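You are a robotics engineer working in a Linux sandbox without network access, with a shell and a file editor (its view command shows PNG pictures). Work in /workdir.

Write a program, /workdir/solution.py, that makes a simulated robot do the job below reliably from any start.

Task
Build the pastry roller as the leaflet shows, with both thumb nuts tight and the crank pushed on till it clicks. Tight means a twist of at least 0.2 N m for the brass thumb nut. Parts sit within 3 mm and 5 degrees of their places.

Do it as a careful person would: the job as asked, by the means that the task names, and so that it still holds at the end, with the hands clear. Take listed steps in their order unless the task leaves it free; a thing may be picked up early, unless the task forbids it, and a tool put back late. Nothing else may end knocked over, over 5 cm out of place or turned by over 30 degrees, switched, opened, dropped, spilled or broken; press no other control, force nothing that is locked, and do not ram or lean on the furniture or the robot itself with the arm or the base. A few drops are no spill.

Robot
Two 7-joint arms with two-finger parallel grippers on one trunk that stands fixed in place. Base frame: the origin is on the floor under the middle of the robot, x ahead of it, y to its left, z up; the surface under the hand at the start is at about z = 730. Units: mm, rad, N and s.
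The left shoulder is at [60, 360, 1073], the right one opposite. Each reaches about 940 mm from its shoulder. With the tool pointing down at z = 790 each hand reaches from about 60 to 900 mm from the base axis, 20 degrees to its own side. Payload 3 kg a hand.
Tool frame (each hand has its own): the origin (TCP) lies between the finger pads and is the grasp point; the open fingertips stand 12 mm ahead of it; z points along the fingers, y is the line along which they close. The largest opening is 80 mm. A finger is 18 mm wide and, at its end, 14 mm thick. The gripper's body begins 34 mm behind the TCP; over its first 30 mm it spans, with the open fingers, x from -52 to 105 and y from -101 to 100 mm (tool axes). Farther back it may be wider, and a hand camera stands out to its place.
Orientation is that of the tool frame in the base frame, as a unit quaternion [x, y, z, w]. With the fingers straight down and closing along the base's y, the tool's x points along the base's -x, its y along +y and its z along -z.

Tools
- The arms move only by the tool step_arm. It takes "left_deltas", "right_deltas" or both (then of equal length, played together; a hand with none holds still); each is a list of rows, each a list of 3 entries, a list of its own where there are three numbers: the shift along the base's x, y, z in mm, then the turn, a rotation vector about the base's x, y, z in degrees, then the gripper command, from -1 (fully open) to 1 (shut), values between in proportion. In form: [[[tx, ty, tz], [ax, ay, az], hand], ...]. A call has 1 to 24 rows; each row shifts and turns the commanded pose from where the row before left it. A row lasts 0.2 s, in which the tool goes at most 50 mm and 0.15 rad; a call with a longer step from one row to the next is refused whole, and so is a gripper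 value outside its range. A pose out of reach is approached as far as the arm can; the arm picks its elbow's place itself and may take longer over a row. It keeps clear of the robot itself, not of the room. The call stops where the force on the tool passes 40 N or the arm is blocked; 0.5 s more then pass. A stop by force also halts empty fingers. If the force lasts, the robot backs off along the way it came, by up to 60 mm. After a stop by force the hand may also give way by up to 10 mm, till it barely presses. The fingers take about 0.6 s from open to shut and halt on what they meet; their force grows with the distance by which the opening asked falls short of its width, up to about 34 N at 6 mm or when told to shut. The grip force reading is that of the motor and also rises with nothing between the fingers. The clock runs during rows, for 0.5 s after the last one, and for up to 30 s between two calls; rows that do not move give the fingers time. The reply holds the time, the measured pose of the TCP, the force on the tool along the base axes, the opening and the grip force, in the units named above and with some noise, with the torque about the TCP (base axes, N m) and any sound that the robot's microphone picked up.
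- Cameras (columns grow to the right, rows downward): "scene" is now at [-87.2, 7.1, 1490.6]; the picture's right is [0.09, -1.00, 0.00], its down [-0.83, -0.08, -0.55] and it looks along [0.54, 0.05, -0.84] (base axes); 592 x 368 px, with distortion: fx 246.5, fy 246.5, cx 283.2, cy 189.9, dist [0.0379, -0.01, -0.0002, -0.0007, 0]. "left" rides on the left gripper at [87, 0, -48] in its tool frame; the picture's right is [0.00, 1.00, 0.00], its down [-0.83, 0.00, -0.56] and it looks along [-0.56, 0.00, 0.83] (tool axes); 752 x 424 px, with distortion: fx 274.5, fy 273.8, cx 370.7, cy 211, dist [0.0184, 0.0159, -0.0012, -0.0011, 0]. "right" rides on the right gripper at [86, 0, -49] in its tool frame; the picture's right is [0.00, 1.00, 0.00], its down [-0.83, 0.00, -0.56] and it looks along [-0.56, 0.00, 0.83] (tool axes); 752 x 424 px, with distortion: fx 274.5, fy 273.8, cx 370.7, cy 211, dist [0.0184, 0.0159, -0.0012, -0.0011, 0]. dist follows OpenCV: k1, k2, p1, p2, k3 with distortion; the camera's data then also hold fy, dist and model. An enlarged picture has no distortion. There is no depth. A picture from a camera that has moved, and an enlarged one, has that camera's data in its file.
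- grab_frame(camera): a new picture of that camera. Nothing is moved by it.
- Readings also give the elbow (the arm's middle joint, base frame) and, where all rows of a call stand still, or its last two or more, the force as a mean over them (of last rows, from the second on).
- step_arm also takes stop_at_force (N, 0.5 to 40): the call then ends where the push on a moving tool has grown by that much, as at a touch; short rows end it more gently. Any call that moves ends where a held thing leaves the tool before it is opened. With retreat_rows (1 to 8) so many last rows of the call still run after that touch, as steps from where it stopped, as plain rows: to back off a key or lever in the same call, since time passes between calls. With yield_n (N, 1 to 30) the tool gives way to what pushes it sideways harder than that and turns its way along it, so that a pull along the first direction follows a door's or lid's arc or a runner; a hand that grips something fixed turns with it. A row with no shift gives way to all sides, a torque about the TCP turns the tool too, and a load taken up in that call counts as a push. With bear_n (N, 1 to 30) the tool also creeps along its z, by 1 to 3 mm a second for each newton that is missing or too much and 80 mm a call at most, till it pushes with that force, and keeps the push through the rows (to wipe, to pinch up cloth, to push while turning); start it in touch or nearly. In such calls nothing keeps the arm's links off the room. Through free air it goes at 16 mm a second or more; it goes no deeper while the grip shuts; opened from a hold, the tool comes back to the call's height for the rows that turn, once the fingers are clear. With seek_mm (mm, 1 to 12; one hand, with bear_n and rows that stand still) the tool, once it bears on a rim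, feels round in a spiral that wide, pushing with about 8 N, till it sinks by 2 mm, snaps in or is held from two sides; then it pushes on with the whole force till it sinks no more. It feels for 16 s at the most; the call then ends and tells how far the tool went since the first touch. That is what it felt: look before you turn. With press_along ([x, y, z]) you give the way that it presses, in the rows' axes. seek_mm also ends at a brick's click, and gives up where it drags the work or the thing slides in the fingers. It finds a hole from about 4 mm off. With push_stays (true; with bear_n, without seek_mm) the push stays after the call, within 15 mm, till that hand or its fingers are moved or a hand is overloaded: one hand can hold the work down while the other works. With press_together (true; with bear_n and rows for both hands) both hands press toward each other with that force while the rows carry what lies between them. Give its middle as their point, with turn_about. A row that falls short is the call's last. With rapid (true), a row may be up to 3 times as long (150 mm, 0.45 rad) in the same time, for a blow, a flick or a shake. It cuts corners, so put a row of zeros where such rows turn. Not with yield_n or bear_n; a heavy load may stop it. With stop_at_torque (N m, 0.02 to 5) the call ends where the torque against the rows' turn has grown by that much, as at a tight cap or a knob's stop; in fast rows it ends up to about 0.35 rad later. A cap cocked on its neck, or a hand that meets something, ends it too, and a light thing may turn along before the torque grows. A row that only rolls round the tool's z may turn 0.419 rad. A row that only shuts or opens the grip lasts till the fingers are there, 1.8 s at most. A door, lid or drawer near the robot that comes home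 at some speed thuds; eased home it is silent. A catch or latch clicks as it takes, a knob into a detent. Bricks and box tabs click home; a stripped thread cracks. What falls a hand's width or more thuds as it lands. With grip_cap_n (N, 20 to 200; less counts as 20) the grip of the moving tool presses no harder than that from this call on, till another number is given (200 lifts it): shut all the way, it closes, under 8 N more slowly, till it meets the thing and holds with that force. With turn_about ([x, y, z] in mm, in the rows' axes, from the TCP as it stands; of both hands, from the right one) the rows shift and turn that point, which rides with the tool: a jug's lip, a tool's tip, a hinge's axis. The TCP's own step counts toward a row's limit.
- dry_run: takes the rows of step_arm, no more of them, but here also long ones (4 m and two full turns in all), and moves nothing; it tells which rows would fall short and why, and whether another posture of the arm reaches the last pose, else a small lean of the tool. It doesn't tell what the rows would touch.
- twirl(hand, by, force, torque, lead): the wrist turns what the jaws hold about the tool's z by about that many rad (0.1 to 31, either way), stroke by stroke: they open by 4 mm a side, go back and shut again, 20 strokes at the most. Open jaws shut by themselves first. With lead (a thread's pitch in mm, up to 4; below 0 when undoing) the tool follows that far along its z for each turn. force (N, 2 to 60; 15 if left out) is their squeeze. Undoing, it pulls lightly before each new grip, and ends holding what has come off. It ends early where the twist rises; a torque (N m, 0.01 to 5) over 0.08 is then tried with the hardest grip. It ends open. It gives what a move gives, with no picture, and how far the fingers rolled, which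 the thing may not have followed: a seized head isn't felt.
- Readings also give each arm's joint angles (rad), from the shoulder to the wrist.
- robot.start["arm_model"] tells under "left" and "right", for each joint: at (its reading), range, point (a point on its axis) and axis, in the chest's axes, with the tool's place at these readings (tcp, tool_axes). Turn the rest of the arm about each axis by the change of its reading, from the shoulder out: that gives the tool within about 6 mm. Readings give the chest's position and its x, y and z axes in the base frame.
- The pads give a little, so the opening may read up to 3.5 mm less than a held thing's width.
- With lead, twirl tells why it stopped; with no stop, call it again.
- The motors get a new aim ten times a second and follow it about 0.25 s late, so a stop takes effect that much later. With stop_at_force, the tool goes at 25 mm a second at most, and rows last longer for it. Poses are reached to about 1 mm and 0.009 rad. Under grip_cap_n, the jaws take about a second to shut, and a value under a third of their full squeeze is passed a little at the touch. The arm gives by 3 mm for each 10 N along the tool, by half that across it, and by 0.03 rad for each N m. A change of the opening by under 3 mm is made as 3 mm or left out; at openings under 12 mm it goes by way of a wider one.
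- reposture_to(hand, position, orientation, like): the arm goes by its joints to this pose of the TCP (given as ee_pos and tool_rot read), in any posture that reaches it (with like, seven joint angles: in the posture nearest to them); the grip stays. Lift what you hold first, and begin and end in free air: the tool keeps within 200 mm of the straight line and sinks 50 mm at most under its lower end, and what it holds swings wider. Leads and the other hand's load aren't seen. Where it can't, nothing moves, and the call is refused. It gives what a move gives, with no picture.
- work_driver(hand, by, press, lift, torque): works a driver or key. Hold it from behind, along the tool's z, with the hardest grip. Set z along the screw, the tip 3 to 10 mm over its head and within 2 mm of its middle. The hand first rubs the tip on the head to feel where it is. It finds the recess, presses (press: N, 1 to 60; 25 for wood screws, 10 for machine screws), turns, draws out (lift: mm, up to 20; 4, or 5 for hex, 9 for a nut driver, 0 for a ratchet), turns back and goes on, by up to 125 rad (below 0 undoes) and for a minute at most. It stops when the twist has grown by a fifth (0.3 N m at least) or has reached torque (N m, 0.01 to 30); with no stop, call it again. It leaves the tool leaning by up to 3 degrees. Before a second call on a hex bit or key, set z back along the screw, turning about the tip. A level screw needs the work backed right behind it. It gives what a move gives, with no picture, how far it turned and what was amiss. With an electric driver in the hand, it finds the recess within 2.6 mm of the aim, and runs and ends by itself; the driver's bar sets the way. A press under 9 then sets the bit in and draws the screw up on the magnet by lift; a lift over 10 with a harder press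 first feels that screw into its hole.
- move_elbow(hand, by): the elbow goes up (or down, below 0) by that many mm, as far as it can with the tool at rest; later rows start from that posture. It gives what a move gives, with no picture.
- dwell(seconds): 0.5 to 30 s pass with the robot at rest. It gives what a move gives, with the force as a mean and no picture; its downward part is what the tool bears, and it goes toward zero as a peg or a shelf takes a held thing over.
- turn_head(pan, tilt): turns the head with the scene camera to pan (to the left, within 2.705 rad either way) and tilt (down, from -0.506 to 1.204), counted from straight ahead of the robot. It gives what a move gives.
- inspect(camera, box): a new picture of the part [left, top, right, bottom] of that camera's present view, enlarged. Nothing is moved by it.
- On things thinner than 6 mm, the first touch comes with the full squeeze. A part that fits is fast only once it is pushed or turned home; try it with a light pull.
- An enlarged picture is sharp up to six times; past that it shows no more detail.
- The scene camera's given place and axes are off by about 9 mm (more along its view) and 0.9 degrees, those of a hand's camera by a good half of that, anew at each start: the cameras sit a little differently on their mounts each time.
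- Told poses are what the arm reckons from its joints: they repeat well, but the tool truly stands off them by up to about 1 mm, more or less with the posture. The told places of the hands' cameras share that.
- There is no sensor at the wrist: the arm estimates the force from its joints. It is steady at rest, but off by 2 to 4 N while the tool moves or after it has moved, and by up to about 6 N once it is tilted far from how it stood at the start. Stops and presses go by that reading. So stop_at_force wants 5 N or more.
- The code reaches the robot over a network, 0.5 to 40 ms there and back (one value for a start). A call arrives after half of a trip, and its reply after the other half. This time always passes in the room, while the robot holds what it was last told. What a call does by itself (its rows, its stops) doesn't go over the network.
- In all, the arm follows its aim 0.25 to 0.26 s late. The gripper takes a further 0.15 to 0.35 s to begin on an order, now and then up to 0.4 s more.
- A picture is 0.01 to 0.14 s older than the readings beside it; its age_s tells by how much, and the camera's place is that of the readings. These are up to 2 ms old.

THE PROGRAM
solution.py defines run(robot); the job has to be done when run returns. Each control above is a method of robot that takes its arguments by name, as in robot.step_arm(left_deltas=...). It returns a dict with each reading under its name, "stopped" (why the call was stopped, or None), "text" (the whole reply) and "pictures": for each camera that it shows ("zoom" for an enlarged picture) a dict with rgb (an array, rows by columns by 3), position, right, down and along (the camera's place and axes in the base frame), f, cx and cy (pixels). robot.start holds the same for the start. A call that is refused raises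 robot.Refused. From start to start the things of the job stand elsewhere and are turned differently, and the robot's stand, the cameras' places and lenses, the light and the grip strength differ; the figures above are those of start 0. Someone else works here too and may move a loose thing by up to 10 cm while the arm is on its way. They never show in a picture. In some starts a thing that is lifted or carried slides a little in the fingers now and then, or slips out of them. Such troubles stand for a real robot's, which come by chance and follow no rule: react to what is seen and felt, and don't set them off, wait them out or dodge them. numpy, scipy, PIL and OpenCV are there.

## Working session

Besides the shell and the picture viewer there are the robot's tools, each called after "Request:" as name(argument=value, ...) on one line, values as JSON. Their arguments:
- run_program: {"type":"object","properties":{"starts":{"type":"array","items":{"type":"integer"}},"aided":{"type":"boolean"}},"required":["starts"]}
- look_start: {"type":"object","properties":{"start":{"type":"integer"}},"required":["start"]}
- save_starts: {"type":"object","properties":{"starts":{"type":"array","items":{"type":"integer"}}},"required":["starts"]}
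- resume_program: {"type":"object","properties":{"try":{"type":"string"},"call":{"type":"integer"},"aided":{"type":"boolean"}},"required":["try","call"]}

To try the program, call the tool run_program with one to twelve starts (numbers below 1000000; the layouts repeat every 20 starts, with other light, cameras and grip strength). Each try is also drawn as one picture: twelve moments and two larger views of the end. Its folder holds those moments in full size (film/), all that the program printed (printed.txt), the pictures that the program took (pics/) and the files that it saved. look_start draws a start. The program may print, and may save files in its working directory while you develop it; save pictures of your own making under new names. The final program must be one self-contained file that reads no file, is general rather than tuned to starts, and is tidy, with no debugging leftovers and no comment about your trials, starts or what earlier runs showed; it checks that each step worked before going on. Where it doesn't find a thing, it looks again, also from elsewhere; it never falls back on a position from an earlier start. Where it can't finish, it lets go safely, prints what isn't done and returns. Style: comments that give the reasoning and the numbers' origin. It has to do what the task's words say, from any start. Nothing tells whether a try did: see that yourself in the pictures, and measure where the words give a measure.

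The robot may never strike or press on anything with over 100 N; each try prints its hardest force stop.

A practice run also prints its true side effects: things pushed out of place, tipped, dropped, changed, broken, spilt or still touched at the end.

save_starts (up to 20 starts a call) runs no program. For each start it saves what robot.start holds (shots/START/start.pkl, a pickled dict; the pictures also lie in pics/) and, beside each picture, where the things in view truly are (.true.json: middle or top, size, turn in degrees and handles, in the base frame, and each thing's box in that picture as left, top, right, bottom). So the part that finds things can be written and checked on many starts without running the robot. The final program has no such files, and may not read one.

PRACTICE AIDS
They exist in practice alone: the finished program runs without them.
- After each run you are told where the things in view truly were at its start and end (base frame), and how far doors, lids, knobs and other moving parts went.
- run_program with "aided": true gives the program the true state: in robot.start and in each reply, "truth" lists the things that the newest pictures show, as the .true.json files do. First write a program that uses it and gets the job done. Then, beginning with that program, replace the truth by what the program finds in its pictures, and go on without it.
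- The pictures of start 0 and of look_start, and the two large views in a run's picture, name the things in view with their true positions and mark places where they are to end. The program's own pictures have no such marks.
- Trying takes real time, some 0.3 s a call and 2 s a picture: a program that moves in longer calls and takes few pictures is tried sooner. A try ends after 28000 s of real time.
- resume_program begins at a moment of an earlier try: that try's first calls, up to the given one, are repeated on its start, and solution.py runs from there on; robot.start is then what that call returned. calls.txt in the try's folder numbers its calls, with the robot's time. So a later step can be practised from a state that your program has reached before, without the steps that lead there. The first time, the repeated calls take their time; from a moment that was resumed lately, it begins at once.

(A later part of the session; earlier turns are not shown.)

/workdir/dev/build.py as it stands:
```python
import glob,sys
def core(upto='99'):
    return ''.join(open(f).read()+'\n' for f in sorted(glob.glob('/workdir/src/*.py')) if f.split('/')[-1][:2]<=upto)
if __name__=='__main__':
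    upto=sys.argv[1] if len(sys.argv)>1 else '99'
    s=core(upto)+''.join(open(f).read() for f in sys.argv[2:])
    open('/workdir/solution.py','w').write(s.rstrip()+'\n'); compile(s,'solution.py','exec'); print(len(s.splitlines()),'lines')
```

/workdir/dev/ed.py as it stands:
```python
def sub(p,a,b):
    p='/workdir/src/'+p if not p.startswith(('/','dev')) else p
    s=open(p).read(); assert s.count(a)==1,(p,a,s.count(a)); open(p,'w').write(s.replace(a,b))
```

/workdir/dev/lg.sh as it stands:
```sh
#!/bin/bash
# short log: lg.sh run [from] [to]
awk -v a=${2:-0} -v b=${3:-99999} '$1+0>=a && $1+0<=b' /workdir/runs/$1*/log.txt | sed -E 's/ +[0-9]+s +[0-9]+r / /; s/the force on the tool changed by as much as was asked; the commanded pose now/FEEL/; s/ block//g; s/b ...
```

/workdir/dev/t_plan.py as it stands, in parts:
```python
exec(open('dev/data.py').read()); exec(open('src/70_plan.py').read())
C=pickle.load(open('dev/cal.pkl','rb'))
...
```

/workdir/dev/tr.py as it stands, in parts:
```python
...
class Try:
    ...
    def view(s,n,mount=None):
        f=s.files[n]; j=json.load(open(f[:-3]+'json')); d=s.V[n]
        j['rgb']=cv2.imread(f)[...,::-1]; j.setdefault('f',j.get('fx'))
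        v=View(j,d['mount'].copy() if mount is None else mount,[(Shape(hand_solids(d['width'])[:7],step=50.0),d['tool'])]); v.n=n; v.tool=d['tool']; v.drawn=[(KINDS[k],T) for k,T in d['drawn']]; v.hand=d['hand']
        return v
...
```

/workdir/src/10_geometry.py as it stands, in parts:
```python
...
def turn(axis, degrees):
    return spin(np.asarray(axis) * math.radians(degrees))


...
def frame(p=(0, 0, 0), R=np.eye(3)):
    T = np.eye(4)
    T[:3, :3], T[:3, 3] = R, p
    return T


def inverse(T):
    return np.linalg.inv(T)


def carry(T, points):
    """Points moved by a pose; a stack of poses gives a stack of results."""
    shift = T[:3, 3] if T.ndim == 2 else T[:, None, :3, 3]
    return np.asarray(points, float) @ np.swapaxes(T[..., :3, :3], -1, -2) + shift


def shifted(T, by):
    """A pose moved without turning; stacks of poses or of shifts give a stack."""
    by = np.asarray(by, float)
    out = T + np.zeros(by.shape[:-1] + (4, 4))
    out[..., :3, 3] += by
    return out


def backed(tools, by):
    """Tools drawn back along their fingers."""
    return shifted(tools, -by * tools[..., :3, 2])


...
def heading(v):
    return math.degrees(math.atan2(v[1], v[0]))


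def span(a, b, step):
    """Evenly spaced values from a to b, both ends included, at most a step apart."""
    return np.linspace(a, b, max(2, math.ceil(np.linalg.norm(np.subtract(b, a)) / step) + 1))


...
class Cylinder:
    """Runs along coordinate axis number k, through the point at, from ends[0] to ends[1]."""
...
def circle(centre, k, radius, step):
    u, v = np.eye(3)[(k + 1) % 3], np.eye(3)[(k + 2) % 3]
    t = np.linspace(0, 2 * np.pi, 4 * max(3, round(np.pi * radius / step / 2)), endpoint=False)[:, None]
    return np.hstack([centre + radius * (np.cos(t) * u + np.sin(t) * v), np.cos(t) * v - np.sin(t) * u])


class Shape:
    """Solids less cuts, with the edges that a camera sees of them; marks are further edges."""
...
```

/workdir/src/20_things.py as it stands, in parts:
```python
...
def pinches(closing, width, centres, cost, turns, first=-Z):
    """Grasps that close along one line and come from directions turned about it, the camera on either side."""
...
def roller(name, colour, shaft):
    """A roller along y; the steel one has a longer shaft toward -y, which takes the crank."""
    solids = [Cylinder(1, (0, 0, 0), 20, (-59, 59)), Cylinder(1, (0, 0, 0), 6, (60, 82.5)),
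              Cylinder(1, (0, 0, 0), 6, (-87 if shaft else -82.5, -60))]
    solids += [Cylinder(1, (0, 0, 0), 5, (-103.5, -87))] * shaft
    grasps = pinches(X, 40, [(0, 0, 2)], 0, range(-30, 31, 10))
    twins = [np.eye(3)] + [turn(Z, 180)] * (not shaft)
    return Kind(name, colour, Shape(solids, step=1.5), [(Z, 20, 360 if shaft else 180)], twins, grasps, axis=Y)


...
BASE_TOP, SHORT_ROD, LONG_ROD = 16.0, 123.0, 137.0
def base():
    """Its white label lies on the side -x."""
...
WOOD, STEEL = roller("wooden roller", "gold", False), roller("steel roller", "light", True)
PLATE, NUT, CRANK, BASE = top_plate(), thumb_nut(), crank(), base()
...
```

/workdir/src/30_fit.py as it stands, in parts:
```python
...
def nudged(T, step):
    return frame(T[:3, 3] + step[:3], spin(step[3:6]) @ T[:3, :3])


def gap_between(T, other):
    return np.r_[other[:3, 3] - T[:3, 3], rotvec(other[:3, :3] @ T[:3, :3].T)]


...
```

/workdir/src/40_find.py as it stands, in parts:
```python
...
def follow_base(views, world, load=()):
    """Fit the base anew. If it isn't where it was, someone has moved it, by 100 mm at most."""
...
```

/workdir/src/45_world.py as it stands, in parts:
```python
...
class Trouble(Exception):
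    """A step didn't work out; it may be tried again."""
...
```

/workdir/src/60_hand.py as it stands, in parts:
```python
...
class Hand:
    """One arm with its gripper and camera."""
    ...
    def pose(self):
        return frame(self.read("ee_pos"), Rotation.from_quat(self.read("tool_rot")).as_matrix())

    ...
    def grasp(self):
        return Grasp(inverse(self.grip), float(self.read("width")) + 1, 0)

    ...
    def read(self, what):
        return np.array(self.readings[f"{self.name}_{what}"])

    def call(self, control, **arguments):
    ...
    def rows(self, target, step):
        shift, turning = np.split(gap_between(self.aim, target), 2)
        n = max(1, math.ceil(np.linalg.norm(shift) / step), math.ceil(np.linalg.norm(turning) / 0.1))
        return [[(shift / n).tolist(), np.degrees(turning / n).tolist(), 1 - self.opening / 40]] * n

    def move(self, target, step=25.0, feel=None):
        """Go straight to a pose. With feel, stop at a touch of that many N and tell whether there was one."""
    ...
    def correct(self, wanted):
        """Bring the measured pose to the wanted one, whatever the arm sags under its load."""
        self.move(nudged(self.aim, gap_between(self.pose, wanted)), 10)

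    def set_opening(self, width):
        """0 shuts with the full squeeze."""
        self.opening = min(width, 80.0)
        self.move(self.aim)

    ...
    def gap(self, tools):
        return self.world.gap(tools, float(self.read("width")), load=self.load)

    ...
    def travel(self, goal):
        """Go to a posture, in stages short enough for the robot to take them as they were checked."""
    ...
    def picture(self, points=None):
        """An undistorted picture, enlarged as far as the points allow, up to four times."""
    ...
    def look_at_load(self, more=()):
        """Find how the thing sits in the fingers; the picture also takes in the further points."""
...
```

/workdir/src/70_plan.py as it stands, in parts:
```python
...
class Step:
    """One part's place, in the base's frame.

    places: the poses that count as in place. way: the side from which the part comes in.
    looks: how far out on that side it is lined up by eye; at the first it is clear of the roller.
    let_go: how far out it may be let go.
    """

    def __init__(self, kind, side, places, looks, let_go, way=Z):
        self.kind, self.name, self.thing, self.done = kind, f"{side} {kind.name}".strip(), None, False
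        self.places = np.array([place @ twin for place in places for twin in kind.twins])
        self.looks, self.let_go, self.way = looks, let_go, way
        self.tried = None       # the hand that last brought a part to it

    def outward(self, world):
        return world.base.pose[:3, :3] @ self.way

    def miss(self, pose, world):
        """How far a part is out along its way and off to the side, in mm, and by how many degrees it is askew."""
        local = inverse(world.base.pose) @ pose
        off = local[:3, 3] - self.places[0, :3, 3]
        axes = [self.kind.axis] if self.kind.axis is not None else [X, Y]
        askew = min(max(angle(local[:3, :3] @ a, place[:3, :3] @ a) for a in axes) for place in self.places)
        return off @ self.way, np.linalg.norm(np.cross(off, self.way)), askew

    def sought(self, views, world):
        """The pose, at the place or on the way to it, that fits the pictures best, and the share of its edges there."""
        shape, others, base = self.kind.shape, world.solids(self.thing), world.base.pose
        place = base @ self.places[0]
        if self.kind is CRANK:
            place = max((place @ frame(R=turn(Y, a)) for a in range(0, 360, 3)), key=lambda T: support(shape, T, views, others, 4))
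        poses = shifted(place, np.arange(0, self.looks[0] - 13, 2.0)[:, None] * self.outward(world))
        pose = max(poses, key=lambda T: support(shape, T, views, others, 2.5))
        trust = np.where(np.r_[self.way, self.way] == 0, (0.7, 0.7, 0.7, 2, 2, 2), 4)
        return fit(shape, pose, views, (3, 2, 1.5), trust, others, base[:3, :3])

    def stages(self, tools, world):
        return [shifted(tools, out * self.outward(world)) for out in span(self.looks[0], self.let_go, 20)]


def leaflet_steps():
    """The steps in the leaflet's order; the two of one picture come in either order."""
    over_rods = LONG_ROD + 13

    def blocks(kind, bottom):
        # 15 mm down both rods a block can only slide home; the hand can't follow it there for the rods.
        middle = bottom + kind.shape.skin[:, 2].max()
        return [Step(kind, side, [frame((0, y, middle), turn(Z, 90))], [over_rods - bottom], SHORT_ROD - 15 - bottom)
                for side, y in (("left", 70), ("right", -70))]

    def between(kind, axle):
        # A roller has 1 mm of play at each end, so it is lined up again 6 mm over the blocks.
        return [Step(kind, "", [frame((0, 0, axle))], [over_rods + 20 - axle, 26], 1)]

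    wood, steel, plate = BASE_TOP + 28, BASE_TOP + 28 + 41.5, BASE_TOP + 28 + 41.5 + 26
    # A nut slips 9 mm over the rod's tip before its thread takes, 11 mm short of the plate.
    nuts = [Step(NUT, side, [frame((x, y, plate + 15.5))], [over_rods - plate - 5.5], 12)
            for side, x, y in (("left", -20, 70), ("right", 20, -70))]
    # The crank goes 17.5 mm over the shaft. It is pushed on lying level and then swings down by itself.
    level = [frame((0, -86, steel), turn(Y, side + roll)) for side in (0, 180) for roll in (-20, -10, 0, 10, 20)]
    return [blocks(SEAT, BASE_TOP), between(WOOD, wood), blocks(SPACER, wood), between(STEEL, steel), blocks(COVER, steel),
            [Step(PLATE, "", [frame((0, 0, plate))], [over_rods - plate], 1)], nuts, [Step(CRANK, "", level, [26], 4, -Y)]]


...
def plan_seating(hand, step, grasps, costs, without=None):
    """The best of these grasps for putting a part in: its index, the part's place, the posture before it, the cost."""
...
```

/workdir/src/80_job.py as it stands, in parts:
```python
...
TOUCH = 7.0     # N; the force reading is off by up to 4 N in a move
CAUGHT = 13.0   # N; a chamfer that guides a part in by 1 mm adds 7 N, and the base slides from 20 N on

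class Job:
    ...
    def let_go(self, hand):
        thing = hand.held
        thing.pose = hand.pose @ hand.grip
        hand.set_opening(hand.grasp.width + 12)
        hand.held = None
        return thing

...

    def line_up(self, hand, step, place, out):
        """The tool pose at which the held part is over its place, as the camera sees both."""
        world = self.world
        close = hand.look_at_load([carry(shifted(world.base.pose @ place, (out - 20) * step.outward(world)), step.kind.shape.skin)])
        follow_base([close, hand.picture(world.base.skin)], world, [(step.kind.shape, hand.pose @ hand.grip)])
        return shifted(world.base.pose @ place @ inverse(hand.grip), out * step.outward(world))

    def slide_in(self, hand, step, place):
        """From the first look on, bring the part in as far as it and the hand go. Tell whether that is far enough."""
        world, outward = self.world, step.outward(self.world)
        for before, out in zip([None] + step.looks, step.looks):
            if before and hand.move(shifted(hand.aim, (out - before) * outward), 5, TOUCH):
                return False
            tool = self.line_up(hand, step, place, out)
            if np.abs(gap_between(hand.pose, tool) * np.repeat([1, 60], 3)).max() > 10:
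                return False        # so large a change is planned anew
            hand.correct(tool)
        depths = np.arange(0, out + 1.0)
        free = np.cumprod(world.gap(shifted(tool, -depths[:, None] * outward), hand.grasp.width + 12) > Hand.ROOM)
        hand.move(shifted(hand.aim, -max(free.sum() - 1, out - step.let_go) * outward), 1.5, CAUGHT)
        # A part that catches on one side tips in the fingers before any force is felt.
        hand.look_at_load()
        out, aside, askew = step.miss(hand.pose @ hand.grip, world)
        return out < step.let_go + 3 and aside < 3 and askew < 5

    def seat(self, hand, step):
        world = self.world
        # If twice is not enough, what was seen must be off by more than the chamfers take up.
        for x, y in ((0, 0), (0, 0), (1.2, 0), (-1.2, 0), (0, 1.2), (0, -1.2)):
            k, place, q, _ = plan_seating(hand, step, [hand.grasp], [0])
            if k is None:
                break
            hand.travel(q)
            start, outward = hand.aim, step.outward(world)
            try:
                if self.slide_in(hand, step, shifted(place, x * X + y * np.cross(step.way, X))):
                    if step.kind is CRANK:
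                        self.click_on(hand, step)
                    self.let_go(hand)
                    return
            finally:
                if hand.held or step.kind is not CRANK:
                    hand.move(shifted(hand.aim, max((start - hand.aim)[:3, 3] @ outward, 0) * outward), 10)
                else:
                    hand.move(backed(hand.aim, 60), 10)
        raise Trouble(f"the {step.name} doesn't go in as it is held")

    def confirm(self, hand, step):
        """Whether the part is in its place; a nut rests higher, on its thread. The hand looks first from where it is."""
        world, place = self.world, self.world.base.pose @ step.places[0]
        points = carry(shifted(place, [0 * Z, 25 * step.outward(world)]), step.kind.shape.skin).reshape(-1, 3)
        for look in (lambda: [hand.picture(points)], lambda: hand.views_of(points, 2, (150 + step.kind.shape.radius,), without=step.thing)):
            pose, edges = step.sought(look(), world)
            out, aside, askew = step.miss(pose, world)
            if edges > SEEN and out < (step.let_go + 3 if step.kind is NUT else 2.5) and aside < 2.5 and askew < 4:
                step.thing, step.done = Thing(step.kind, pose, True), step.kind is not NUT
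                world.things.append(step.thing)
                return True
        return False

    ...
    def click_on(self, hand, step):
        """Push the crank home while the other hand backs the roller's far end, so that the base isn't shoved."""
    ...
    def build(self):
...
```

```bash
cd /workdir && export OMP_NUM_THREADS=1 && cat > /tmp/q1.py <<'E'
exec(open('/workdir/dev/tr.py').read().split("if __name__")[0])
t=Try('020_start1')
for n in (89,90,96,97,123,124,178,179,206,207,210,213,214,217,220,221,227,228,349,350,356,357):
    v=t.view(n)
    print(n,v.hand,'tool',v.tool[:3,3],'x',v.tool[:3,0],'z',v.tool[:3,2]*100)
    for k,T in v.drawn:
        if k is BASE:
            print('     base',T[:3,3],'yaw %.2f'%heading(T[:3,0]),'z',T[:3,2]*100,'tips',carry(T,[(0,70,137),(0,-70,137)])[:,:2].ravel())
        else: print('     load',T[:3,3],'yaw %.2f'%heading(T[:3,0]),'z',T[:3,2]*100,'grip',(inverse(v.tool)@T)[:3,3])
E
python /tmp/q1.py; sed -n 200,235p runs/020_start1/calls.txt | cut -c1-200
```

```text
89 left tool [523.7  78.6 913.2] x [-1.  0.  0.] z [  -0.4   -0.4 -100. ]
     load [523.82  77.67 900.78] yaw 90.03 z [ -0.22  -0.38 100.  ] grip [-0.17 -0.88 12.43]
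     base [525.53   6.97 737.51] yaw 0.07 z [  0.4   -0.09 100.  ] tips [525.99  76.85 526.16 -63.15]
90 left tool [523.7  78.6 913.2] x [-1.  0.  0.] z [  -0.4   -0.4 -100. ]
     base [525.53   6.97 737.51] yaw 0.07 z [  0.4   -0.09 100.  ] tips [525.99  76.85 526.16 -63.15]
96 left tool [525.8  77.3 914.2] x [-1.   -0.01  0.  ] z [  -0.4   -0.4 -100. ]
     load [525.9   76.85 902.07] yaw 90.23 z [  0.21  -0.08 100.  ] grip [-0.14 -0.4  12.13]
     base [525.2    7.56 737.61] yaw -0.00 z [  0.37  -0.17 100.  ] tips [525.71  77.33 525.7  -62.67]
97 left tool [525.8  77.3 914.2] x [-1.   -0.01  0.  ] z [  -0.4   -0.4 -100. ]
     base [525.2    7.56 737.61] yaw -0.00 z [  0.37  -0.17 100.  ] tips [525.71  77.33 525.7  -62.67]
123 right tool [525.7 -62.9 911. ] x [ 0. -1. -0.] z [  -0.14    0.14 -100.  ]
     load [525.23 -61.7  901.04] yaw 90.12 z [ 0.27 -1.05 99.99] grip [-1.19  0.45  9.96]
     base [522.64   8.07 737.74] yaw 0.41 z [  0.57   0.1  100.  ] tips [522.92  78.19 523.92 -61.8 ]
124 right tool [525.7 -62.9 911. ] x [ 0. -1. -0.] z [  -0.14    0.14 -100.  ]
     base [522.64   8.07 737.74] yaw 0.41 z [  0.57   0.1  100.  ] tips [522.92  78.19 523.92 -61.8 ]
178 left tool [526.4  77.3 924.3] x [-1.    0.01  0.01] z [  -0.6   -0.2 -100. ]
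     load [527.06  76.71 907.4 ] yaw -90.63 z [ 0.64  0.9  99.99] grip [-0.76 -0.54 16.9 ]
     base [525.35   7.46 737.5 ] yaw -0.08 z [  0.5  -0.2 100. ] tips [526.13  77.18 525.92 -62.82]
179 left tool [526.4  77.3 924.3] x [-1.    0.01  0.01] z [  -0.6   -0.2 -100. ]
     base [525.35   7.46 737.5 ] yaw -0.08 z [  0.5  -0.2 100. ] tips [526.13  77.18 525.92 -62.82]
206 right tool [526.3 -62.5 924.4] x [ 0.98 -0.   -0.18] z [-17.92   0.63 -98.38]
     load [525.73 -61.7  907.73] yaw -90.31 z [  0.49   0.38 100.  ] grip [ 2.43 -0.71 16.51]
     base [523.36   7.49 738.51] yaw 0.51 z [  0.77   0.55 100.  ] tips [523.78  78.24 525.03 -61.75]
207 right tool [526.3 -62.5 924.4] x [ 0.98 -0.   -0.18] z [-17.92   0.63 -98.38]
     base [523.36   7.49 738.51] yaw 0.51 z [  0.77   0.55 100.  ] tips [523.78  78.24 525.03 -61.75]
210 right tool [525.6 -62.8 910.1] x [ 0.98  0.01 -0.18] z [-18.12   0.11 -98.34]
     load [524.8  -61.87 893.49] yaw -89.52 z [  0.48   0.31 100.  ] grip [ 2.24 -0.89 16.48]
213 right tool [525.9 -62.7 926.4] x [ 0.98  0.01 -0.18] z [-18.12   0.11 -98.34]
     load [525.5  -61.83 909.62] yaw -89.60 z [  0.32   0.24 100.  ] grip [ 2.65 -0.82 16.58]
     base [523.38   7.39 738.53] yaw 0.55 z [  0.63   0.5  100.  ] tips [523.57  78.07 524.92 -61.92]
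214 right tool [525.9 -62.7 926.4] x [ 0.98  0.01 -0.18] z [-18.12   0.11 -98.34]
     base [523.38   7.39 738.53] yaw 0.55 z [  0.63   0.5  100.  ] tips [523.57  78.07 524.92 -61.92]
217 right tool [525.7 -62.5 909.6] x [ 0.98  0.01 -0.19] z [-18.92  -0.1  -98.19]
     load [524.67 -61.8  893.31] yaw -89.57 z [ 1.37  0.49 99.99] grip [ 2.07 -0.7  16.19]
220 right tool [525.8 -62.6 926.1] x [ 0.98  0.01 -0.19] z [-18.71  -0.09 -98.23]
     load [524.89 -61.79 909.45] yaw -89.54 z [ 1.25  0.56 99.99] grip [ 2.23 -0.8  16.53]
     base [523.23   7.41 738.58] yaw 0.52 z [  0.57   0.57 100.  ] tips [523.37  78.19 524.65 -61.8 ]
221 right tool [525.8 -62.6 926.1] x [ 0.98  0.01 -0.19] z [-18.71  -0.09 -98.23]
     base [523.23   7.41 738.58] yaw 0.52 z [  0.57   0.57 100.  ] tips [523.37  78.19 524.65 -61.8 ]
227 right tool [525.7 -62.  925.8] x [ 0.98  0.01 -0.18] z [-18.12   0.31 -98.34]
     load [525.19 -61.28 909.36] yaw -89.60 z [  0.38   0.16 100.  ] grip [ 2.48 -0.64 16.26]
     base [523.3   7.5 738.7] yaw 0.53 z [  0.71   0.55 100.  ] tips [523.63  78.25 524.93 -61.74]
228 right tool [525.7 -62.  925.8] x [ 0.98  0.01 -0.18] z [-18.12   0.31 -98.34]
     base [523.3   7.5 738.7] yaw 0.53 z [  0.71   0.55 100.  ] tips [523.63  78.25 524.93 -61.74]
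349 left tool [525.4 -62.2 910.7] x [ 1.  0. -0.] z [  -0.4   -0.2 -100. ]
     load [526.14 -62.87 900.33] yaw -90.65 z [ 1.17 -0.14 99.99] grip [ 0.78  0.65 10.37]
     base [524.4    6.99 738.05] yaw -0.27 z [  0.88  -0.09 100.  ] tips [525.95  76.87 525.28 -63.12]
350 left tool [525.4 -62.2 910.7] x [ 1.  0. -0.] z [  -0.4   -0.2 -100. ]
     base [524.4    6.99 738.05] yaw -0.27 z [  0.88  -0.09 100.  ] tips [525.95  76.87 525.28 -63.12]
356 left tool [525.3 -62.1 911.1] x [1.   0.01 0.  ] z [   0.4   -0.2 -100. ]
     load [526.01 -62.73 901.02] yaw -90.37 z [  0.5    0.17 100.  ] grip [ 0.67  0.61 10.08]
     base [524.27   7.1  738.19] yaw -0.25 z [  0.9   -0.04 100.  ] tips [525.81  77.04 525.2  -62.95]
357 left tool [525.3 -62.1 911.1] x [1.   0.01 0.  ] z [   0.4   -0.2 -100. ]
     base [524.27   7.1  738.19] yaw -0.25 z [  0.9   -0.04 100.  ] tips [525.81  77.04 525.2  -62.95]
200 298.1 s step_arm
201 299.2 s step_arm
202 300.9 s step_arm
203 302.4 s reposture_to
204 305.6 s reposture_to
205 308.9 s reposture_to
206 308.9 s inspect
207 308.9 s inspect
208 309.7 s step_arm
209 313.5 s step_arm
210 313.5 s inspect
211 314.4 s step_arm
212 315.2 s reposture_to
213 315.2 s inspect
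214 315.3 s inspect
215 316.1 s step_arm
216 319.8 s step_arm
217 319.8 s inspect
218 320.7 s step_arm
219 321.5 s reposture_to
220 321.5 s inspect
221 321.6 s inspect
222 322.4 s step_arm
223 325.8 s step_arm
224 325.8 s inspect
225 326.8 s step_arm
226 327.6 s reposture_to
227 327.6 s inspect
228 327.6 s inspect
229 328.4 s step_arm
230 333.8 s step_arm
231 339.1 s step_arm
232 340.8 s step_arm
233 340.8 s inspect
234 341.8 s step_arm
235 344.1 s step_arm
```

```bash
cd /workdir && cat runs/021_start1/calls.txt | head -3; tail -3 runs/021_start1/calls.txt; cat > solution.py <<'E'
import numpy as np
def run(robot):
    h='right'; r=robot.start; p0=np.array(r[h+'_ee_pos']); print('p0',p0,r[h+'_ft_force'])
    def go(d,n,**k): return robot.step_arm(right_deltas=[[(np.array(d,float)/n).tolist(),[0,0,0],1]]*n,**k)
    pos=lambda r: np.array(r[h+'_ee_pos'])-p0
    aim=np.zeros(3)
    def to(p,n,**k):
        nonlocal aim
        r=go(np.array(p)-aim,n,**k); aim=pos(r) if r['stopped'] else np.array(p,float); return r
    for dx,dy in [(-2,0),(-2.6,0),(-3.2,0),(-3.8,0),(-4.6,0),(-6,0),(-7.5,0),(-2.4,.8),(-2.4,1.4),(-2.4,2.0),(-2.4,2.8),(-2.4,4),(-2.4,-.8),(-2.4,-1.4),(-2.4,-2.0),(-2.4,-2.8),(-2.4,-4)]:
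        r=to([dx,dy,-9],2); a=pos(r)
        r=to([dx,dy,-23],10,stop_at_force=8); b=pos(r)
        print((dx,dy),a.round(1),'->',b.round(1),'STOP' if r['stopped'] else '',np.round(r[h+'_ft_force'],1))
        r=to([aim[0],aim[1],-9],3)
        if r[h+'_width']<10 or r['stopped']: print(r['stopped']); return
    for dx,dy,k in [(0,0,dict(yield_n=3)),(0,0,dict(yield_n=1.5)),(0,0,dict(stop_at_force=25))]:
        r=to([dx,dy,-9],2); r=to([dx,dy,-23],14,**k); aim=pos(r)
        print(k,pos(r).round(1),(r['stopped'] or '')[:60],np.round(r[h+'_ft_force'],1)); r=to([aim[0],aim[1],-9],3)
    r=to([0,0,-12],2); t=r['clock']
    r=go([0,0,0],4,bear_n=8,seek_mm=4); print('seek',pos(r).round(1),r['stopped'],np.round(r[h+'_ft_force'],1),r['clock']-t); print(r['text'][-500:])
E
```

```text
1 0.9 s step_arm
2 1.9 s step_arm
3 3.2 s reposture_to
258 379.4 s step_arm
259 382.1 s step_arm
260 383.2 s step_arm
```

Request:
resume_program(try="020_start1", call=214)

```text
start 1: the program ran to its end; ended at 412 s after 62 calls; force stops 0; side effects: roller mid0 is still touched; picture: runs/022_start1/film.png
truly, at the start (base frame, mm): bronze seat block middle [500.0, -149.0, 752.0], turned -96.0 degrees; bronze seat block middle [362.0, -189.0, 752.0], turned -126.0 degrees; white spacer block middle [467.0, -425.0, 757.0], turned -168.0 degrees; white spacer block middle [387.0, -35.0, 759.0], turned 154.0 degrees; black cover block middle [344.0, -113.0, 751.0], turned 58.0 degrees; black cover block middle [654.0, -369.0, 751.0], turned -48.0 degrees; wooden roller middle [611.0, 262.0, 758.0], turned -180.0 degrees; steel drive roller middle [521.0, 251.0, 758.0], turned 180.0 degrees; red top plate middle [388.0, 246.0, 750.0], turned 137.0 degrees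; brass thumb nut middle [534.0, -398.0, 748.0], turned -144.0 degrees; brass thumb nut middle [386.0, -244.0, 748.0], turned -1.0 degrees; roller crank middle [422.0, -341.0, 749.0], turned 0.0 degrees; roller base middle [525.0, 7.0, 806.0], turned -90.0 degrees; green prep board middle [495.0, -13.0, 737.0], turned -90.0 degrees; roller leaflet middle [791.0, 63.0, 863.0], turned -91.0 degrees
truly, at the end (base frame, mm): bronze seat block middle [526.0, -63.0, 768.0], turned -90.0 degrees; bronze seat block middle [525.0, 77.0, 768.0], turned -90.0 degrees; white spacer block middle [525.0, -63.0, 864.0], turned 91.0 degrees; white spacer block middle [524.0, 78.0, 803.0], turned -90.0 degrees; black cover block middle [344.0, -113.0, 751.0], turned 58.0 degrees; black cover block middle [654.0, -369.0, 751.0], turned -48.0 degrees; wooden roller middle [525.0, 8.0, 782.0], turned -180.0 degrees; steel drive roller middle [521.0, 251.0, 758.0], turned 180.0 degrees; red top plate middle [388.0, 246.0, 750.0], turned 137.0 degrees; brass thumb nut middle [534.0, -398.0, 748.0], turned -144.0 degrees; brass thumb nut middle [386.0, -244.0, 748.0], turned -1.0 degrees; roller crank middle [422.0, -341.0, 749.0], turned 0.0 degrees; roller base middle [525.0, 7.0, 806.0], turned -90.0 degrees; green prep board middle [495.0, -13.0, 737.0], turned -90.0 degrees; roller leaflet middle [791.0, 63.0, 863.0], turned -91.0 degrees
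p0 [525.7 -62.6 926.2] [0.0, 1.2, 0.2]
(-2, 0) [-1.9  0.7 -9. ] -> [ -1.8   0.8 -22.9]  [-0.4  0.3  2.6]
(-2.6, 0) [-2.3 -0.2 -9.1] -> [ -2.4  -0.1 -23.1]  [-1.4  1.6  1.8]
(-3.2, 0) [-2.3  0.2 -9. ] -> [ -2.4   0.1 -22.6]  [0.8 2.2 0.7]
(-3.8, 0) [-3.7  0.6 -8.7] -> [ -2.4   0.  -22.3]  [2.7 1.3 4.8]
(-4.6, 0) [-4.5 -0.2 -8.9] -> [ -2.7   0.1 -21.5]  [3.6 2.4 4.8]
(-6, 0) [-5.3  0.2 -8.5] -> [ -5.5  -0.2 -14.5] STOP [-0.5 -0.4  3.1]
(-7.5, 0) [-7.8  0.7 -9.7] -> [ -7.8   0.8 -14.7] STOP [0.4 0.7 2.7]
(-2.4, 0.8) [-2.2  0.4 -9.6] -> [ -2.2   0.4 -22.8]  [-1.2  1.1  1.5]
(-2.4, 1.4) [-2.5  0.4 -9.4] -> [ -1.9   0.9 -23.1]  [-2.2  0.5  2.1]
(-2.4, 2.0) [-2.5  2.  -9. ] -> [ -2.4   1.7 -16.2] STOP [-2.1  0.4  3.4]
(-2.4, 2.8) [-2.5  2.8 -9. ] -> [ -2.4   2.4 -15.6] STOP [0.7 2.3 1. ]
(-2.4, 4) [-2.7  3.9 -8.7] -> [ -2.4   4.2 -14.7] STOP [0.3 2.  2.4]
(-2.4, -0.8) [-1.9 -0.8 -9. ] -> [ -2.2  -0.7 -23.2]  [0.5 1.4 3. ]
(-2.4, -1.4) [-2.3 -0.5 -9.3] -> [ -2.4  -0.8 -22.5]  [0.8 4.8 2.9]
(-2.4, -2.0) [-2.4 -2.1 -9.4] -> [ -2.1  -1.  -22.6]  [-2.1  2.6  2.6]
(-2.4, -2.8) [-2.1 -2.7 -8.8] -> [ -1.9  -1.9 -16.2] STOP [-0.6  2.8  1.4]
(-2.4, -4) [-2.9 -4.6 -8.8] -> [ -2.5  -4.7 -14.8] STOP [0.4 1.9 3.8]
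{'yield_n': 3} [ -1.1  -0.3 -16.7]  [-3.  -0.9 14.5]
{'yield_n': 1.5} [ -2.9  -0.4 -28.9]  [-2.   3.3  1.2]
{'stop_at_force': 25} [ -0.4   0.3 -15.9]  [-6.5 -2.3 19.7]
seek [ -3.   -0.4 -46.1] stopped in row 4 (right hand): it sank and bears again, or is held from two sides; the commanded pose is now the measured one [1.  2.8 1.1] 5.199999999999989
t_width: 17.7
right_gripper_force: 29.9
right_joint angles: [0.398, 0.337, 0.157, 2.138, 0.04, 0.777, -2.641]
right_elbow: [222.0, -277.9, 1344.0]
right joints allow a turn about the tool's z of: [5.236, -1.047]
the right tool went since the first touch: [-2.8, -0.5, -30.2]
chest position: [0.0, -0.0, 1073.0]
chest axes: [[1.0, 0.0, 0.0], [0.0, 1.0, 0.0], [0.0, 0.0, 1.0]]
stopped in row 4 (right hand): it sank and bears again, or is held from two sides; the commanded pose is now the measured one
```

```bash
cd /workdir && export OMP_NUM_THREADS=1 && python dev/tr.py 020_start1 136 242 148 252
```

```text
(no output)
```

View /tmp/a.png

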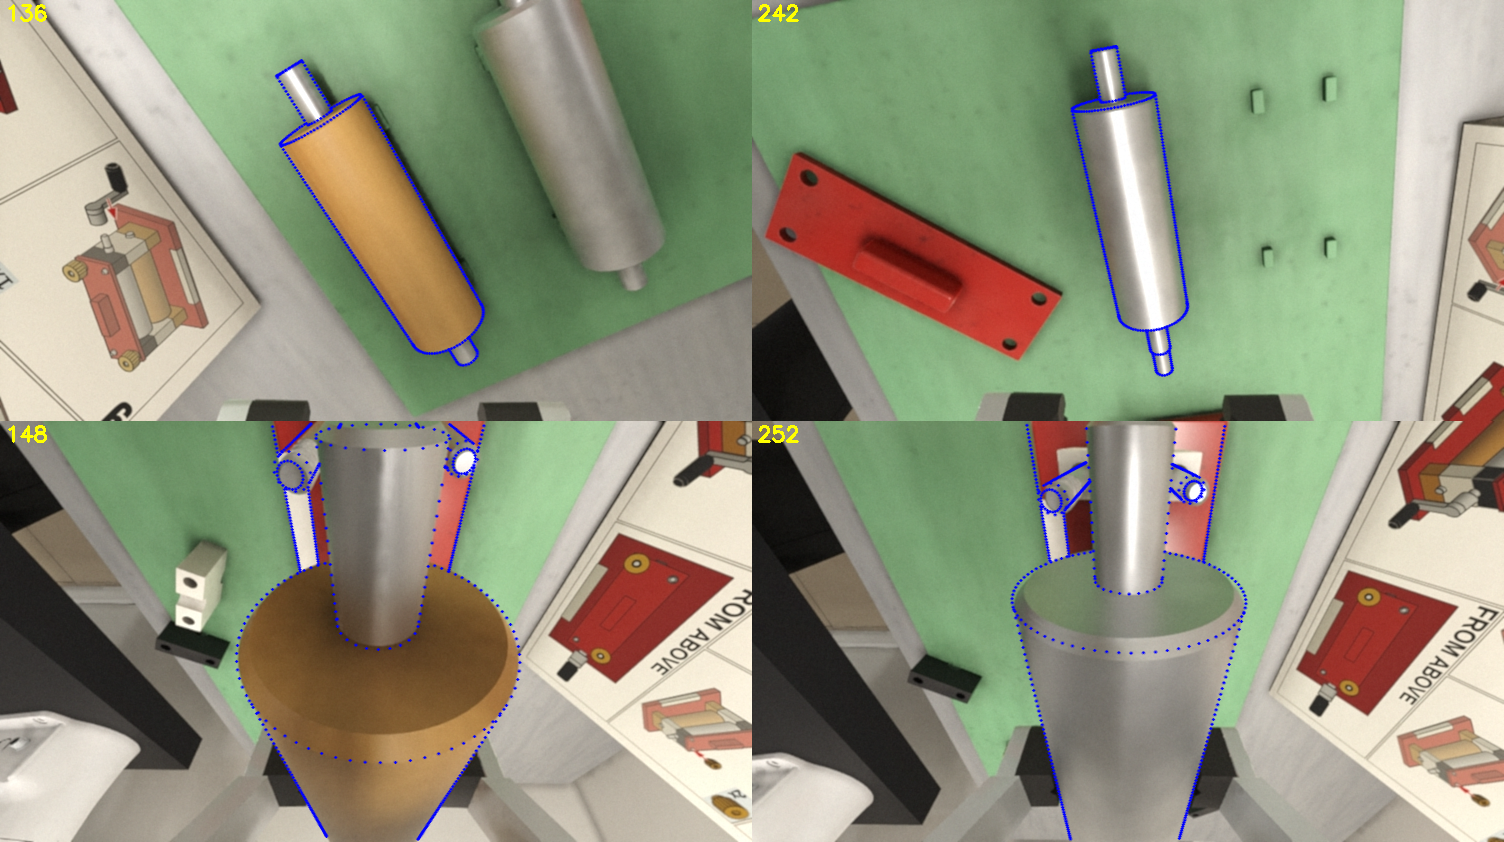

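```bash
cd /workdir && export OMP_NUM_THREADS=1 && python - <<'E'
exec(open('dev/ed.py').read())
sub('20_things.py','''    solids = [Cylinder(1, (0, 0, 0), 20, (-59, 59)), Cylinder''','''    solids = [Cylinder(1, (0, 0, 0), 20, (-58, 58)), Cylinder''')
sub('20_things.py','''    grasps = pinches(X, 40, [(0, 0, 2)], 0, range(-30, 31, 10))
''','''    chamfers = [circle((0, y, 0), 1, 18, 1.5) for y in (-60, 60)]
    grasps = pinches(X, 40, [(0, 0, 2)], 0, range(-30, 31, 10))
''')
sub('20_things.py','Shape(solids, step=1.5), [(Z, 20,','Shape(solids, marks=chamfers, step=1.5), [(Z, 20,')

sub('70_plan.py','''    looks: how far out on that side it is lined up by eye; at the first it is clear of the roller.
    let_go: how far out it may be let go.
    """

    def __init__(self, kind, side, places, looks, let_go, way=Z):''','''    hover: how far out on that side it is clear of the roller. let_go: how far out it may be let go.
    """

    def __init__(self, kind, side, places, hover, let_go, way=Z):''')
sub('70_plan.py','''        self.looks, self.let_go, self.way = looks, let_go, way
''','''        self.hover, self.let_go, self.way = hover, let_go, way
        # A long part hides the base from the camera, so it is lined up from 90 mm nearer the robot.
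        self.peek = -90 * X * (kind in (WOOD, STEEL, PLATE))
''')
sub('70_plan.py','np.arange(0, self.looks[0] - 13, 2.0)','np.arange(0, self.hover - 13, 2.0)')
sub('70_plan.py','''        return [shifted(tools, out * self.outward(world)) for out in span(self.looks[0], self.let_go, 20)]
''','''        """Where the tool lines the part up, and its way in."""
        shifts = [self.peek + self.hover * self.way] + [out * self.way for out in span(self.hover, self.let_go, 20)]
        return [shifted(tools, world.base.pose[:3, :3] @ shift) for shift in shifts]
''')
sub('70_plan.py','[over_rods - bottom], SHORT_ROD','over_rods - bottom, SHORT_ROD')
sub('70_plan.py','''        # A roller has 1 mm of play at each end, so it is lined up again 6 mm over the blocks.
        return [Step(kind, "", [frame((0, 0, axle))], [over_rods + 20 - axle, 26], 1)]''','''        return [Step(kind, "", [frame((0, 0, axle))], over_rods + 20 - axle, 1)]''')
sub('70_plan.py','[over_rods - plate - 5.5], 12)','over_rods - plate - 5.5, 12)')
sub('70_plan.py','[over_rods - plate], 1)], nuts, [Step(CRANK, "", level, [26], 4, -Y)]]','over_rods - plate, 1)], nuts, [Step(CRANK, "", level, 26, 4, -Y)]]')

s=open('src/80_job.py').read()
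a=s.index('    def line_up('); b=s.index('    def confirm(')
s=s[:a]+'''    def slide_in(self, hand, step, place):
        """Line the part up by eye and bring it in as far as it and the hand go. Tell whether that is far enough."""
        world = self.world
        close = hand.look_at_load([carry(shifted(world.base.pose @ place, (step.hover - 20) * step.outward(world)), step.kind.shape.skin)])
        follow_base([close, hand.picture(world.base.skin)], world, [(step.kind.shape, hand.pose @ hand.grip)])
        here, hover = step.stages(world.base.pose @ place @ inverse(hand.grip), world)[:2]
        if np.abs(gap_between(hand.pose, here) * np.repeat([1, 60], 3)).max() > 10:
            return False        # so large a change is planned anew
        if step.peek.any():
            hand.move(nudged(hand.aim, gap_between(hand.pose, hover)), 10)
        hand.correct(hover)
        depths, outward = np.arange(0, step.hover + 1.0), step.outward(world)
        free = np.cumprod(world.gap(shifted(hover, -depths[:, None] * outward), hand.grasp.width + 12) > Hand.ROOM)
        last = min(step.hover + 1 - free.sum(), step.let_go)
        still_out = lambda: step.miss(hand.pose @ hand.grip, world)[0]
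        if hand.move(shifted(hand.aim, (last - step.hover) * outward), 1.5, CAUGHT) and still_out() > step.let_go + 3:
            # The holes have 0.6 mm of play, less than the pictures may be off.
            hand.seek(-outward)
            if still_out() < last:
                hand.move(shifted(hand.aim, (last - still_out()) * outward), 3)
        # A part that catches on one side tips in the fingers before any force is felt.
        hand.look_at_load()
        out, aside, askew = step.miss(hand.pose @ hand.grip, world)
        return out < step.let_go + 3 and aside < 4 and askew < 5

    def seat(self, hand, step):
        world = self.world
        # Seeking only shifts the part; what it can't mend is a wrong turn.
        for twist in (0, 0, 0.8, -0.8):
            k, place, q, _ = plan_seating(hand, step, [hand.grasp], [0])
            if k is None:
                break
            hand.travel(q)
            start, outward = hand.aim, step.outward(world)
            try:
                if self.slide_in(hand, step, place @ frame(R=turn(Z, twist))):
                    if step.kind is CRANK:
                        self.click_on(hand, step)
                    self.let_go(hand)
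                    return
            finally:
                if hand.held or step.kind is not CRANK:
                    hand.move(shifted(hand.aim, max((start - hand.aim)[:3, 3] @ outward, 0) * outward), 10)
                else:
                    hand.move(backed(hand.aim, 60), 10)
        raise Trouble(f"the {step.name} doesn't go in as it is held")

'''+s[b:]
s=s.replace("CAUGHT = 13.0   # N; a chamfer that guides a part in by 1 mm adds 7 N, and the base slides from 20 N on","CAUGHT = 9.0    # N; a chamfer that guides a part in adds some 5 N, and the base slides from 20 N on")
open('src/80_job.py','w').write(s)
sub('60_hand.py','''    def set_opening(self, width):''','''    def seek(self, way):
        """Bear on a rim along a way, feel round for the hole and push on into it."""
        self.call("step_arm", **{f"{self.name}_deltas": self.rows(self.aim, 1) * 4}, bear_n=8, seek_mm=4, press_along=way.tolist())
        self.aim = self.pose

    def set_opening(self, width):''')
E
python dev/t_plan.py 1 2>&1 | tail -12; grep -n "ckpt" runs/020_start1/log.txt | sed -n 8,22p
```

```text
1 bronz:l18/0>0(1) bronz:r58/10>10(3) woode:l40/10>10(2) white:l18/0>0(1) white:r18/2>10(1) steel:l40/0>0(2) black:l18/0>0(1) black:r18/0>0(1) top p:r13/0>0(1) thumb:r26/0>0(1) thumb:l26/4>0(2) crank:r22/15>15(4) 24s
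95: 281   410s   617r == ckpt black cover block
114: 364   527s   772r == ckpt black cover block
120: 390   570s   819r == ckpt black cover block
126: 415   611s   870r == ckpt black cover block
131: 426   626s   888r == ckpt black cover block
135: 432   633s   898r == ckpt black cover block
143: 471   694s   965r == ckpt black cover block
153: 543   800s  1080r == ckpt black cover block
163: 573   847s  1165r == ckpt top plate
171: 598   884s  1212r == ckpt top plate
179: 620   915s  1253r == ckpt top plate
191: 646   945s  1298r == ckpt top plate
199: 668   976s  1342r == ckpt top plate
207: 690  1006s  1382r == ckpt top plate
216: 712  1036s  1423r == ckpt top plate
```

```bash
cd /workdir && cat > dev/mk.sh <<'E'
#!/bin/bash
# mk.sh [run call [until]] : development build, optionally from a checkpoint
cd /workdir; python dev/build.py 99 dev/x_log.py
if [ -n "$1" ]; then d=$(ls -d /workdir/runs/$1* | head -1); echo "DEV['ckpt']=('$d/dev.pkl',$2)" >> solution.py; fi
if [ -n "$3" ]; then echo "DEV['until']='$3'" >> solution.py; fi
E
bash dev/mk.sh 020_start1 573; tail -2 solution.py; sed -n 572,574p runs/020_start1/calls.txt
```

```text
1848 lines
        log('end'); pickle.dump(dict(ck=CK, views=VIEWS, start=dict(start)), open('dev.pkl', 'wb'))
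DEV['ckpt']=('/workdir/runs/020_start1/dev.pkl',573)
572 843.7 s inspect
573 844.9 s step_arm
574 846.6 s step_arm
```

Request:
resume_program(try="020_start1", call=573)

```text
start 1: the program ran to its end; ended at 1474 s after 468 calls; force stops 0; side effects: none; picture: runs/023_start1/film.png
truly, at the start (base frame, mm): bronze seat block middle [500.0, -149.0, 752.0], turned -96.0 degrees; bronze seat block middle [362.0, -189.0, 752.0], turned -126.0 degrees; white spacer block middle [467.0, -425.0, 757.0], turned -168.0 degrees; white spacer block middle [387.0, -35.0, 759.0], turned 154.0 degrees; black cover block middle [344.0, -113.0, 751.0], turned 58.0 degrees; black cover block middle [654.0, -369.0, 751.0], turned -48.0 degrees; wooden roller middle [611.0, 262.0, 758.0], turned -180.0 degrees; steel drive roller middle [521.0, 251.0, 758.0], turned 180.0 degrees; red top plate middle [388.0, 246.0, 750.0], turned 137.0 degrees; brass thumb nut middle [534.0, -398.0, 748.0], turned -144.0 degrees; brass thumb nut middle [386.0, -244.0, 748.0], turned -1.0 degrees; roller crank middle [422.0, -341.0, 749.0], turned 0.0 degrees; roller base middle [525.0, 7.0, 806.0], turned -90.0 degrees; green prep board middle [495.0, -13.0, 737.0], turned -90.0 degrees; roller leaflet middle [791.0, 63.0, 863.0], turned -91.0 degrees
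truly, at the end (base frame, mm): bronze seat block middle [526.0, -63.0, 768.0], turned -90.0 degrees; bronze seat block middle [525.0, 77.0, 768.0], turned -90.0 degrees; white spacer block middle [525.0, -64.0, 803.0], turned 90.0 degrees; white spacer block middle [525.0, 77.0, 803.0], turned -90.0 degrees; black cover block middle [522.0, -64.0, 878.0], turned -88.0 degrees; black cover block middle [530.0, -221.0, 751.0], turned 48.0 degrees; wooden roller middle [525.0, 8.0, 782.0], turned -180.0 degrees; steel drive roller middle [525.0, -4.0, 823.0], turned 180.0 degrees; red top plate middle [578.0, -245.0, 765.0], turned 92.0 degrees; brass thumb nut middle [534.0, -398.0, 748.0], turned -144.0 degrees; brass thumb nut middle [386.0, -244.0, 748.0], turned -1.0 degrees; roller crank middle [422.0, -341.0, 749.0], turned 0.0 degrees
Trying again: the fingers didn't shut on the top plate as planned.
Trying again: the top plate isn't where it was.
Trying again: the base isn't seen where it was.
Trying again: the top plate isn't where it was.
Trying again: the top plate isn't where it was.
Trying again: the top plate isn't where it was.
Trying again: the top plate isn't where it was.
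Trying again: no top plate was found.
Trying again: the top plate isn't where it was.
Trying again: no top plate was found.
Trying again: the top plate isn't where it was.
Trying again: the top plate isn't where it was.
Trying again: the top plate isn't where it was.
Trying again: no top plate was found.
Not done: top plate, left thumb nut, right thumb nut, crank.
```

```bash
cd /workdir; bash dev/lg.sh 023_start1 | grep -v ckpt | head -30; echo ....; bash dev/lg.sh 020_start1 518 600 | grep -v ckpt
```

```text
 573 plan top plate [388.4 245.4 739.2] right w 13 lean 0 cost 0.9 -> top plate
 582 locate top plate [386.3 247. 737.3] tilt 0 edges 0.71 [578, 582]
 582 plan top plate [386.3 247. 737.3] right w 13 lean 0 cost 1.0 -> top plate
 592 !! TROUBLE in take the fingers didn't shut on the top plate as planned
 592 plan top plate [386.3 247. 737.3] left w 13 lean 0 cost 1.3 -> top plate
 601 locate top plate [384.9 230.1 739.1] tilt 0 edges 0.19 [597, 601]
 601 !! TROUBLE in examine the top plate isn't where it was
 624 base [-2.6 -0.4 0.3] [-0.2 0.1 0.3] edges 0.59
 624 survey top pl [425 193 739]; crank [392 -308 749]; thumb [533 -397 748]; thumb [385 -243 748]
 624 plan top plate [424.7 193.4 738.5] left w 13 lean 0 cost 0.8 -> top plate
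 629 locate top plate [425.8 193.7 738.3] tilt 0 edges 0.75 [627, 629]
 629 plan top plate [425.8 193.7 738.3] left w 13 lean 0 cost 0.8 -> top plate
 637 taken w 13.9 look edges 0.76
 640 load [0.2 0.7 0.4] [-0.3 0.2 0.3] edges 0.73 fits 1 w 13.9
 641 !! TROUBLE in follow_base the base isn't seen where it was
 645 * step_arm left stopped in row 4 (left hand): FEEL li [571.1 -247.6 787.2] [-1.1 0. 0.6] 
 647 laid [571.5 -247.4 738.]
 647 plan top plate [571.5 -247.4 738.] right w 13 lean 0 cost 0.7 -> top plate
 654 locate top plate [568.7 -244.1 737.4] tilt 0 edges 0.14 [652, 654]
 654 !! TROUBLE in examine the top plate isn't where it was
 655 sought top plate [1.5 0. 1.6] edges 0.14 [655]
 660 sought top plate [-1.9 0.7 3.3] edges 0.20 [658, 660]
 698 base [1.9 -0.4 0.6] [0.1 0.1 -0.5] edges 0.54
 698 survey crank [393 -307 749]; thumb [533 -397 748]; thumb [385 -243 748]; top pl [567 -245 738]
 698 plan top plate [567.1 -244.6 737.7] right w 13 lean 0 cost 0.7 -> top plate
 702 locate top plate [573.3 -243.1 738.4] tilt 0 edges 0.21 [700, 702]
 702 !! TROUBLE in examine the top plate isn't where it was
 703 sought top plate [-0.3 0.1 0.7] edges 0.14 [703]
 708 sought top plate [2.2 0.4 0.7] edges 0.18 [706, 708]
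 729 base [-2. 0.4 -0.3] [-0.2 0.2 0.6] edges 0.58
....
 518 base [2. 0.1 -0.1] [0.2 -0.1 -0.6] edges 0.68
 518 survey top pl [388 245 739]; crank [393 -307 749]; black [441 -264 747] tilt 90; thumb [533 -397 748]; thumb [385 -244 748]
 518 plan black [441.4 -263.5 746.9] left w 58 lean 30 cost 5.2 -> ASIDE
 528 locate black [444. -264.2 746.9] tilt 90 edges 0.75 [524, 528]
 528 plan black [444. -264.2 746.9] left w 58 lean 30 cost 5.2 -> ASIDE
 537 taken w 57.4 look edges 0.80
 543 laid [360.7 -124.5 751.]
 543 plan black [360.7 -124.5 751.] left w 18 lean 0 cost 0.7 -> left black cover
 551 locate black [361.1 -128.2 750.8] tilt 1 edges 0.78 [547, 551]
 551 plan black [361.1 -128.2 750.8] left w 18 lean 1 cost 0.8 -> left black cover
 561 taken w 17.7 look edges 0.86
 565 load [-1.7 -0.4 0.2] [0.1 -0.3 0.1] edges 0.83 fits 1 w 17.7
 566 base [0.4 0.2 -1.] [0.1 -0. 0.2] edges 0.67
 570 load [0.3 -0.1 -0.3] [-0.1 0.1 0.1] edges 0.79 fits 1 w 17.7
 570 slide_in True miss [13.5 0.7 0.2] F [2.2 0.7 2.]
 573 sought left black [-0.5 0.5 0.7] edges 0.68 [573]
 573 plan top plate [388.4 245.4 739.2] right w 13 lean 0 cost 0.9 -> top plate
 580 locate top plate [386.1 246.9 737.7] tilt 0 edges 0.70 [577, 580]
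 580 plan top plate [386.1 246.9 737.7] right w 13 lean 0 cost 0.9 -> top plate
 588 taken w 13.9 look edges 0.79
 591 load [-0.6 0.3 3.8] [0. -0.5 0.] edges 0.73 fits 1 w 13.6
 592 !! TROUBLE in follow_base the base isn't seen where it was
 598 laid [571.9 -247.6 738.]
 598 plan top plate [571.9 -247.6 738.] right w 13 lean 0 cost 0.7 -> top plate
```

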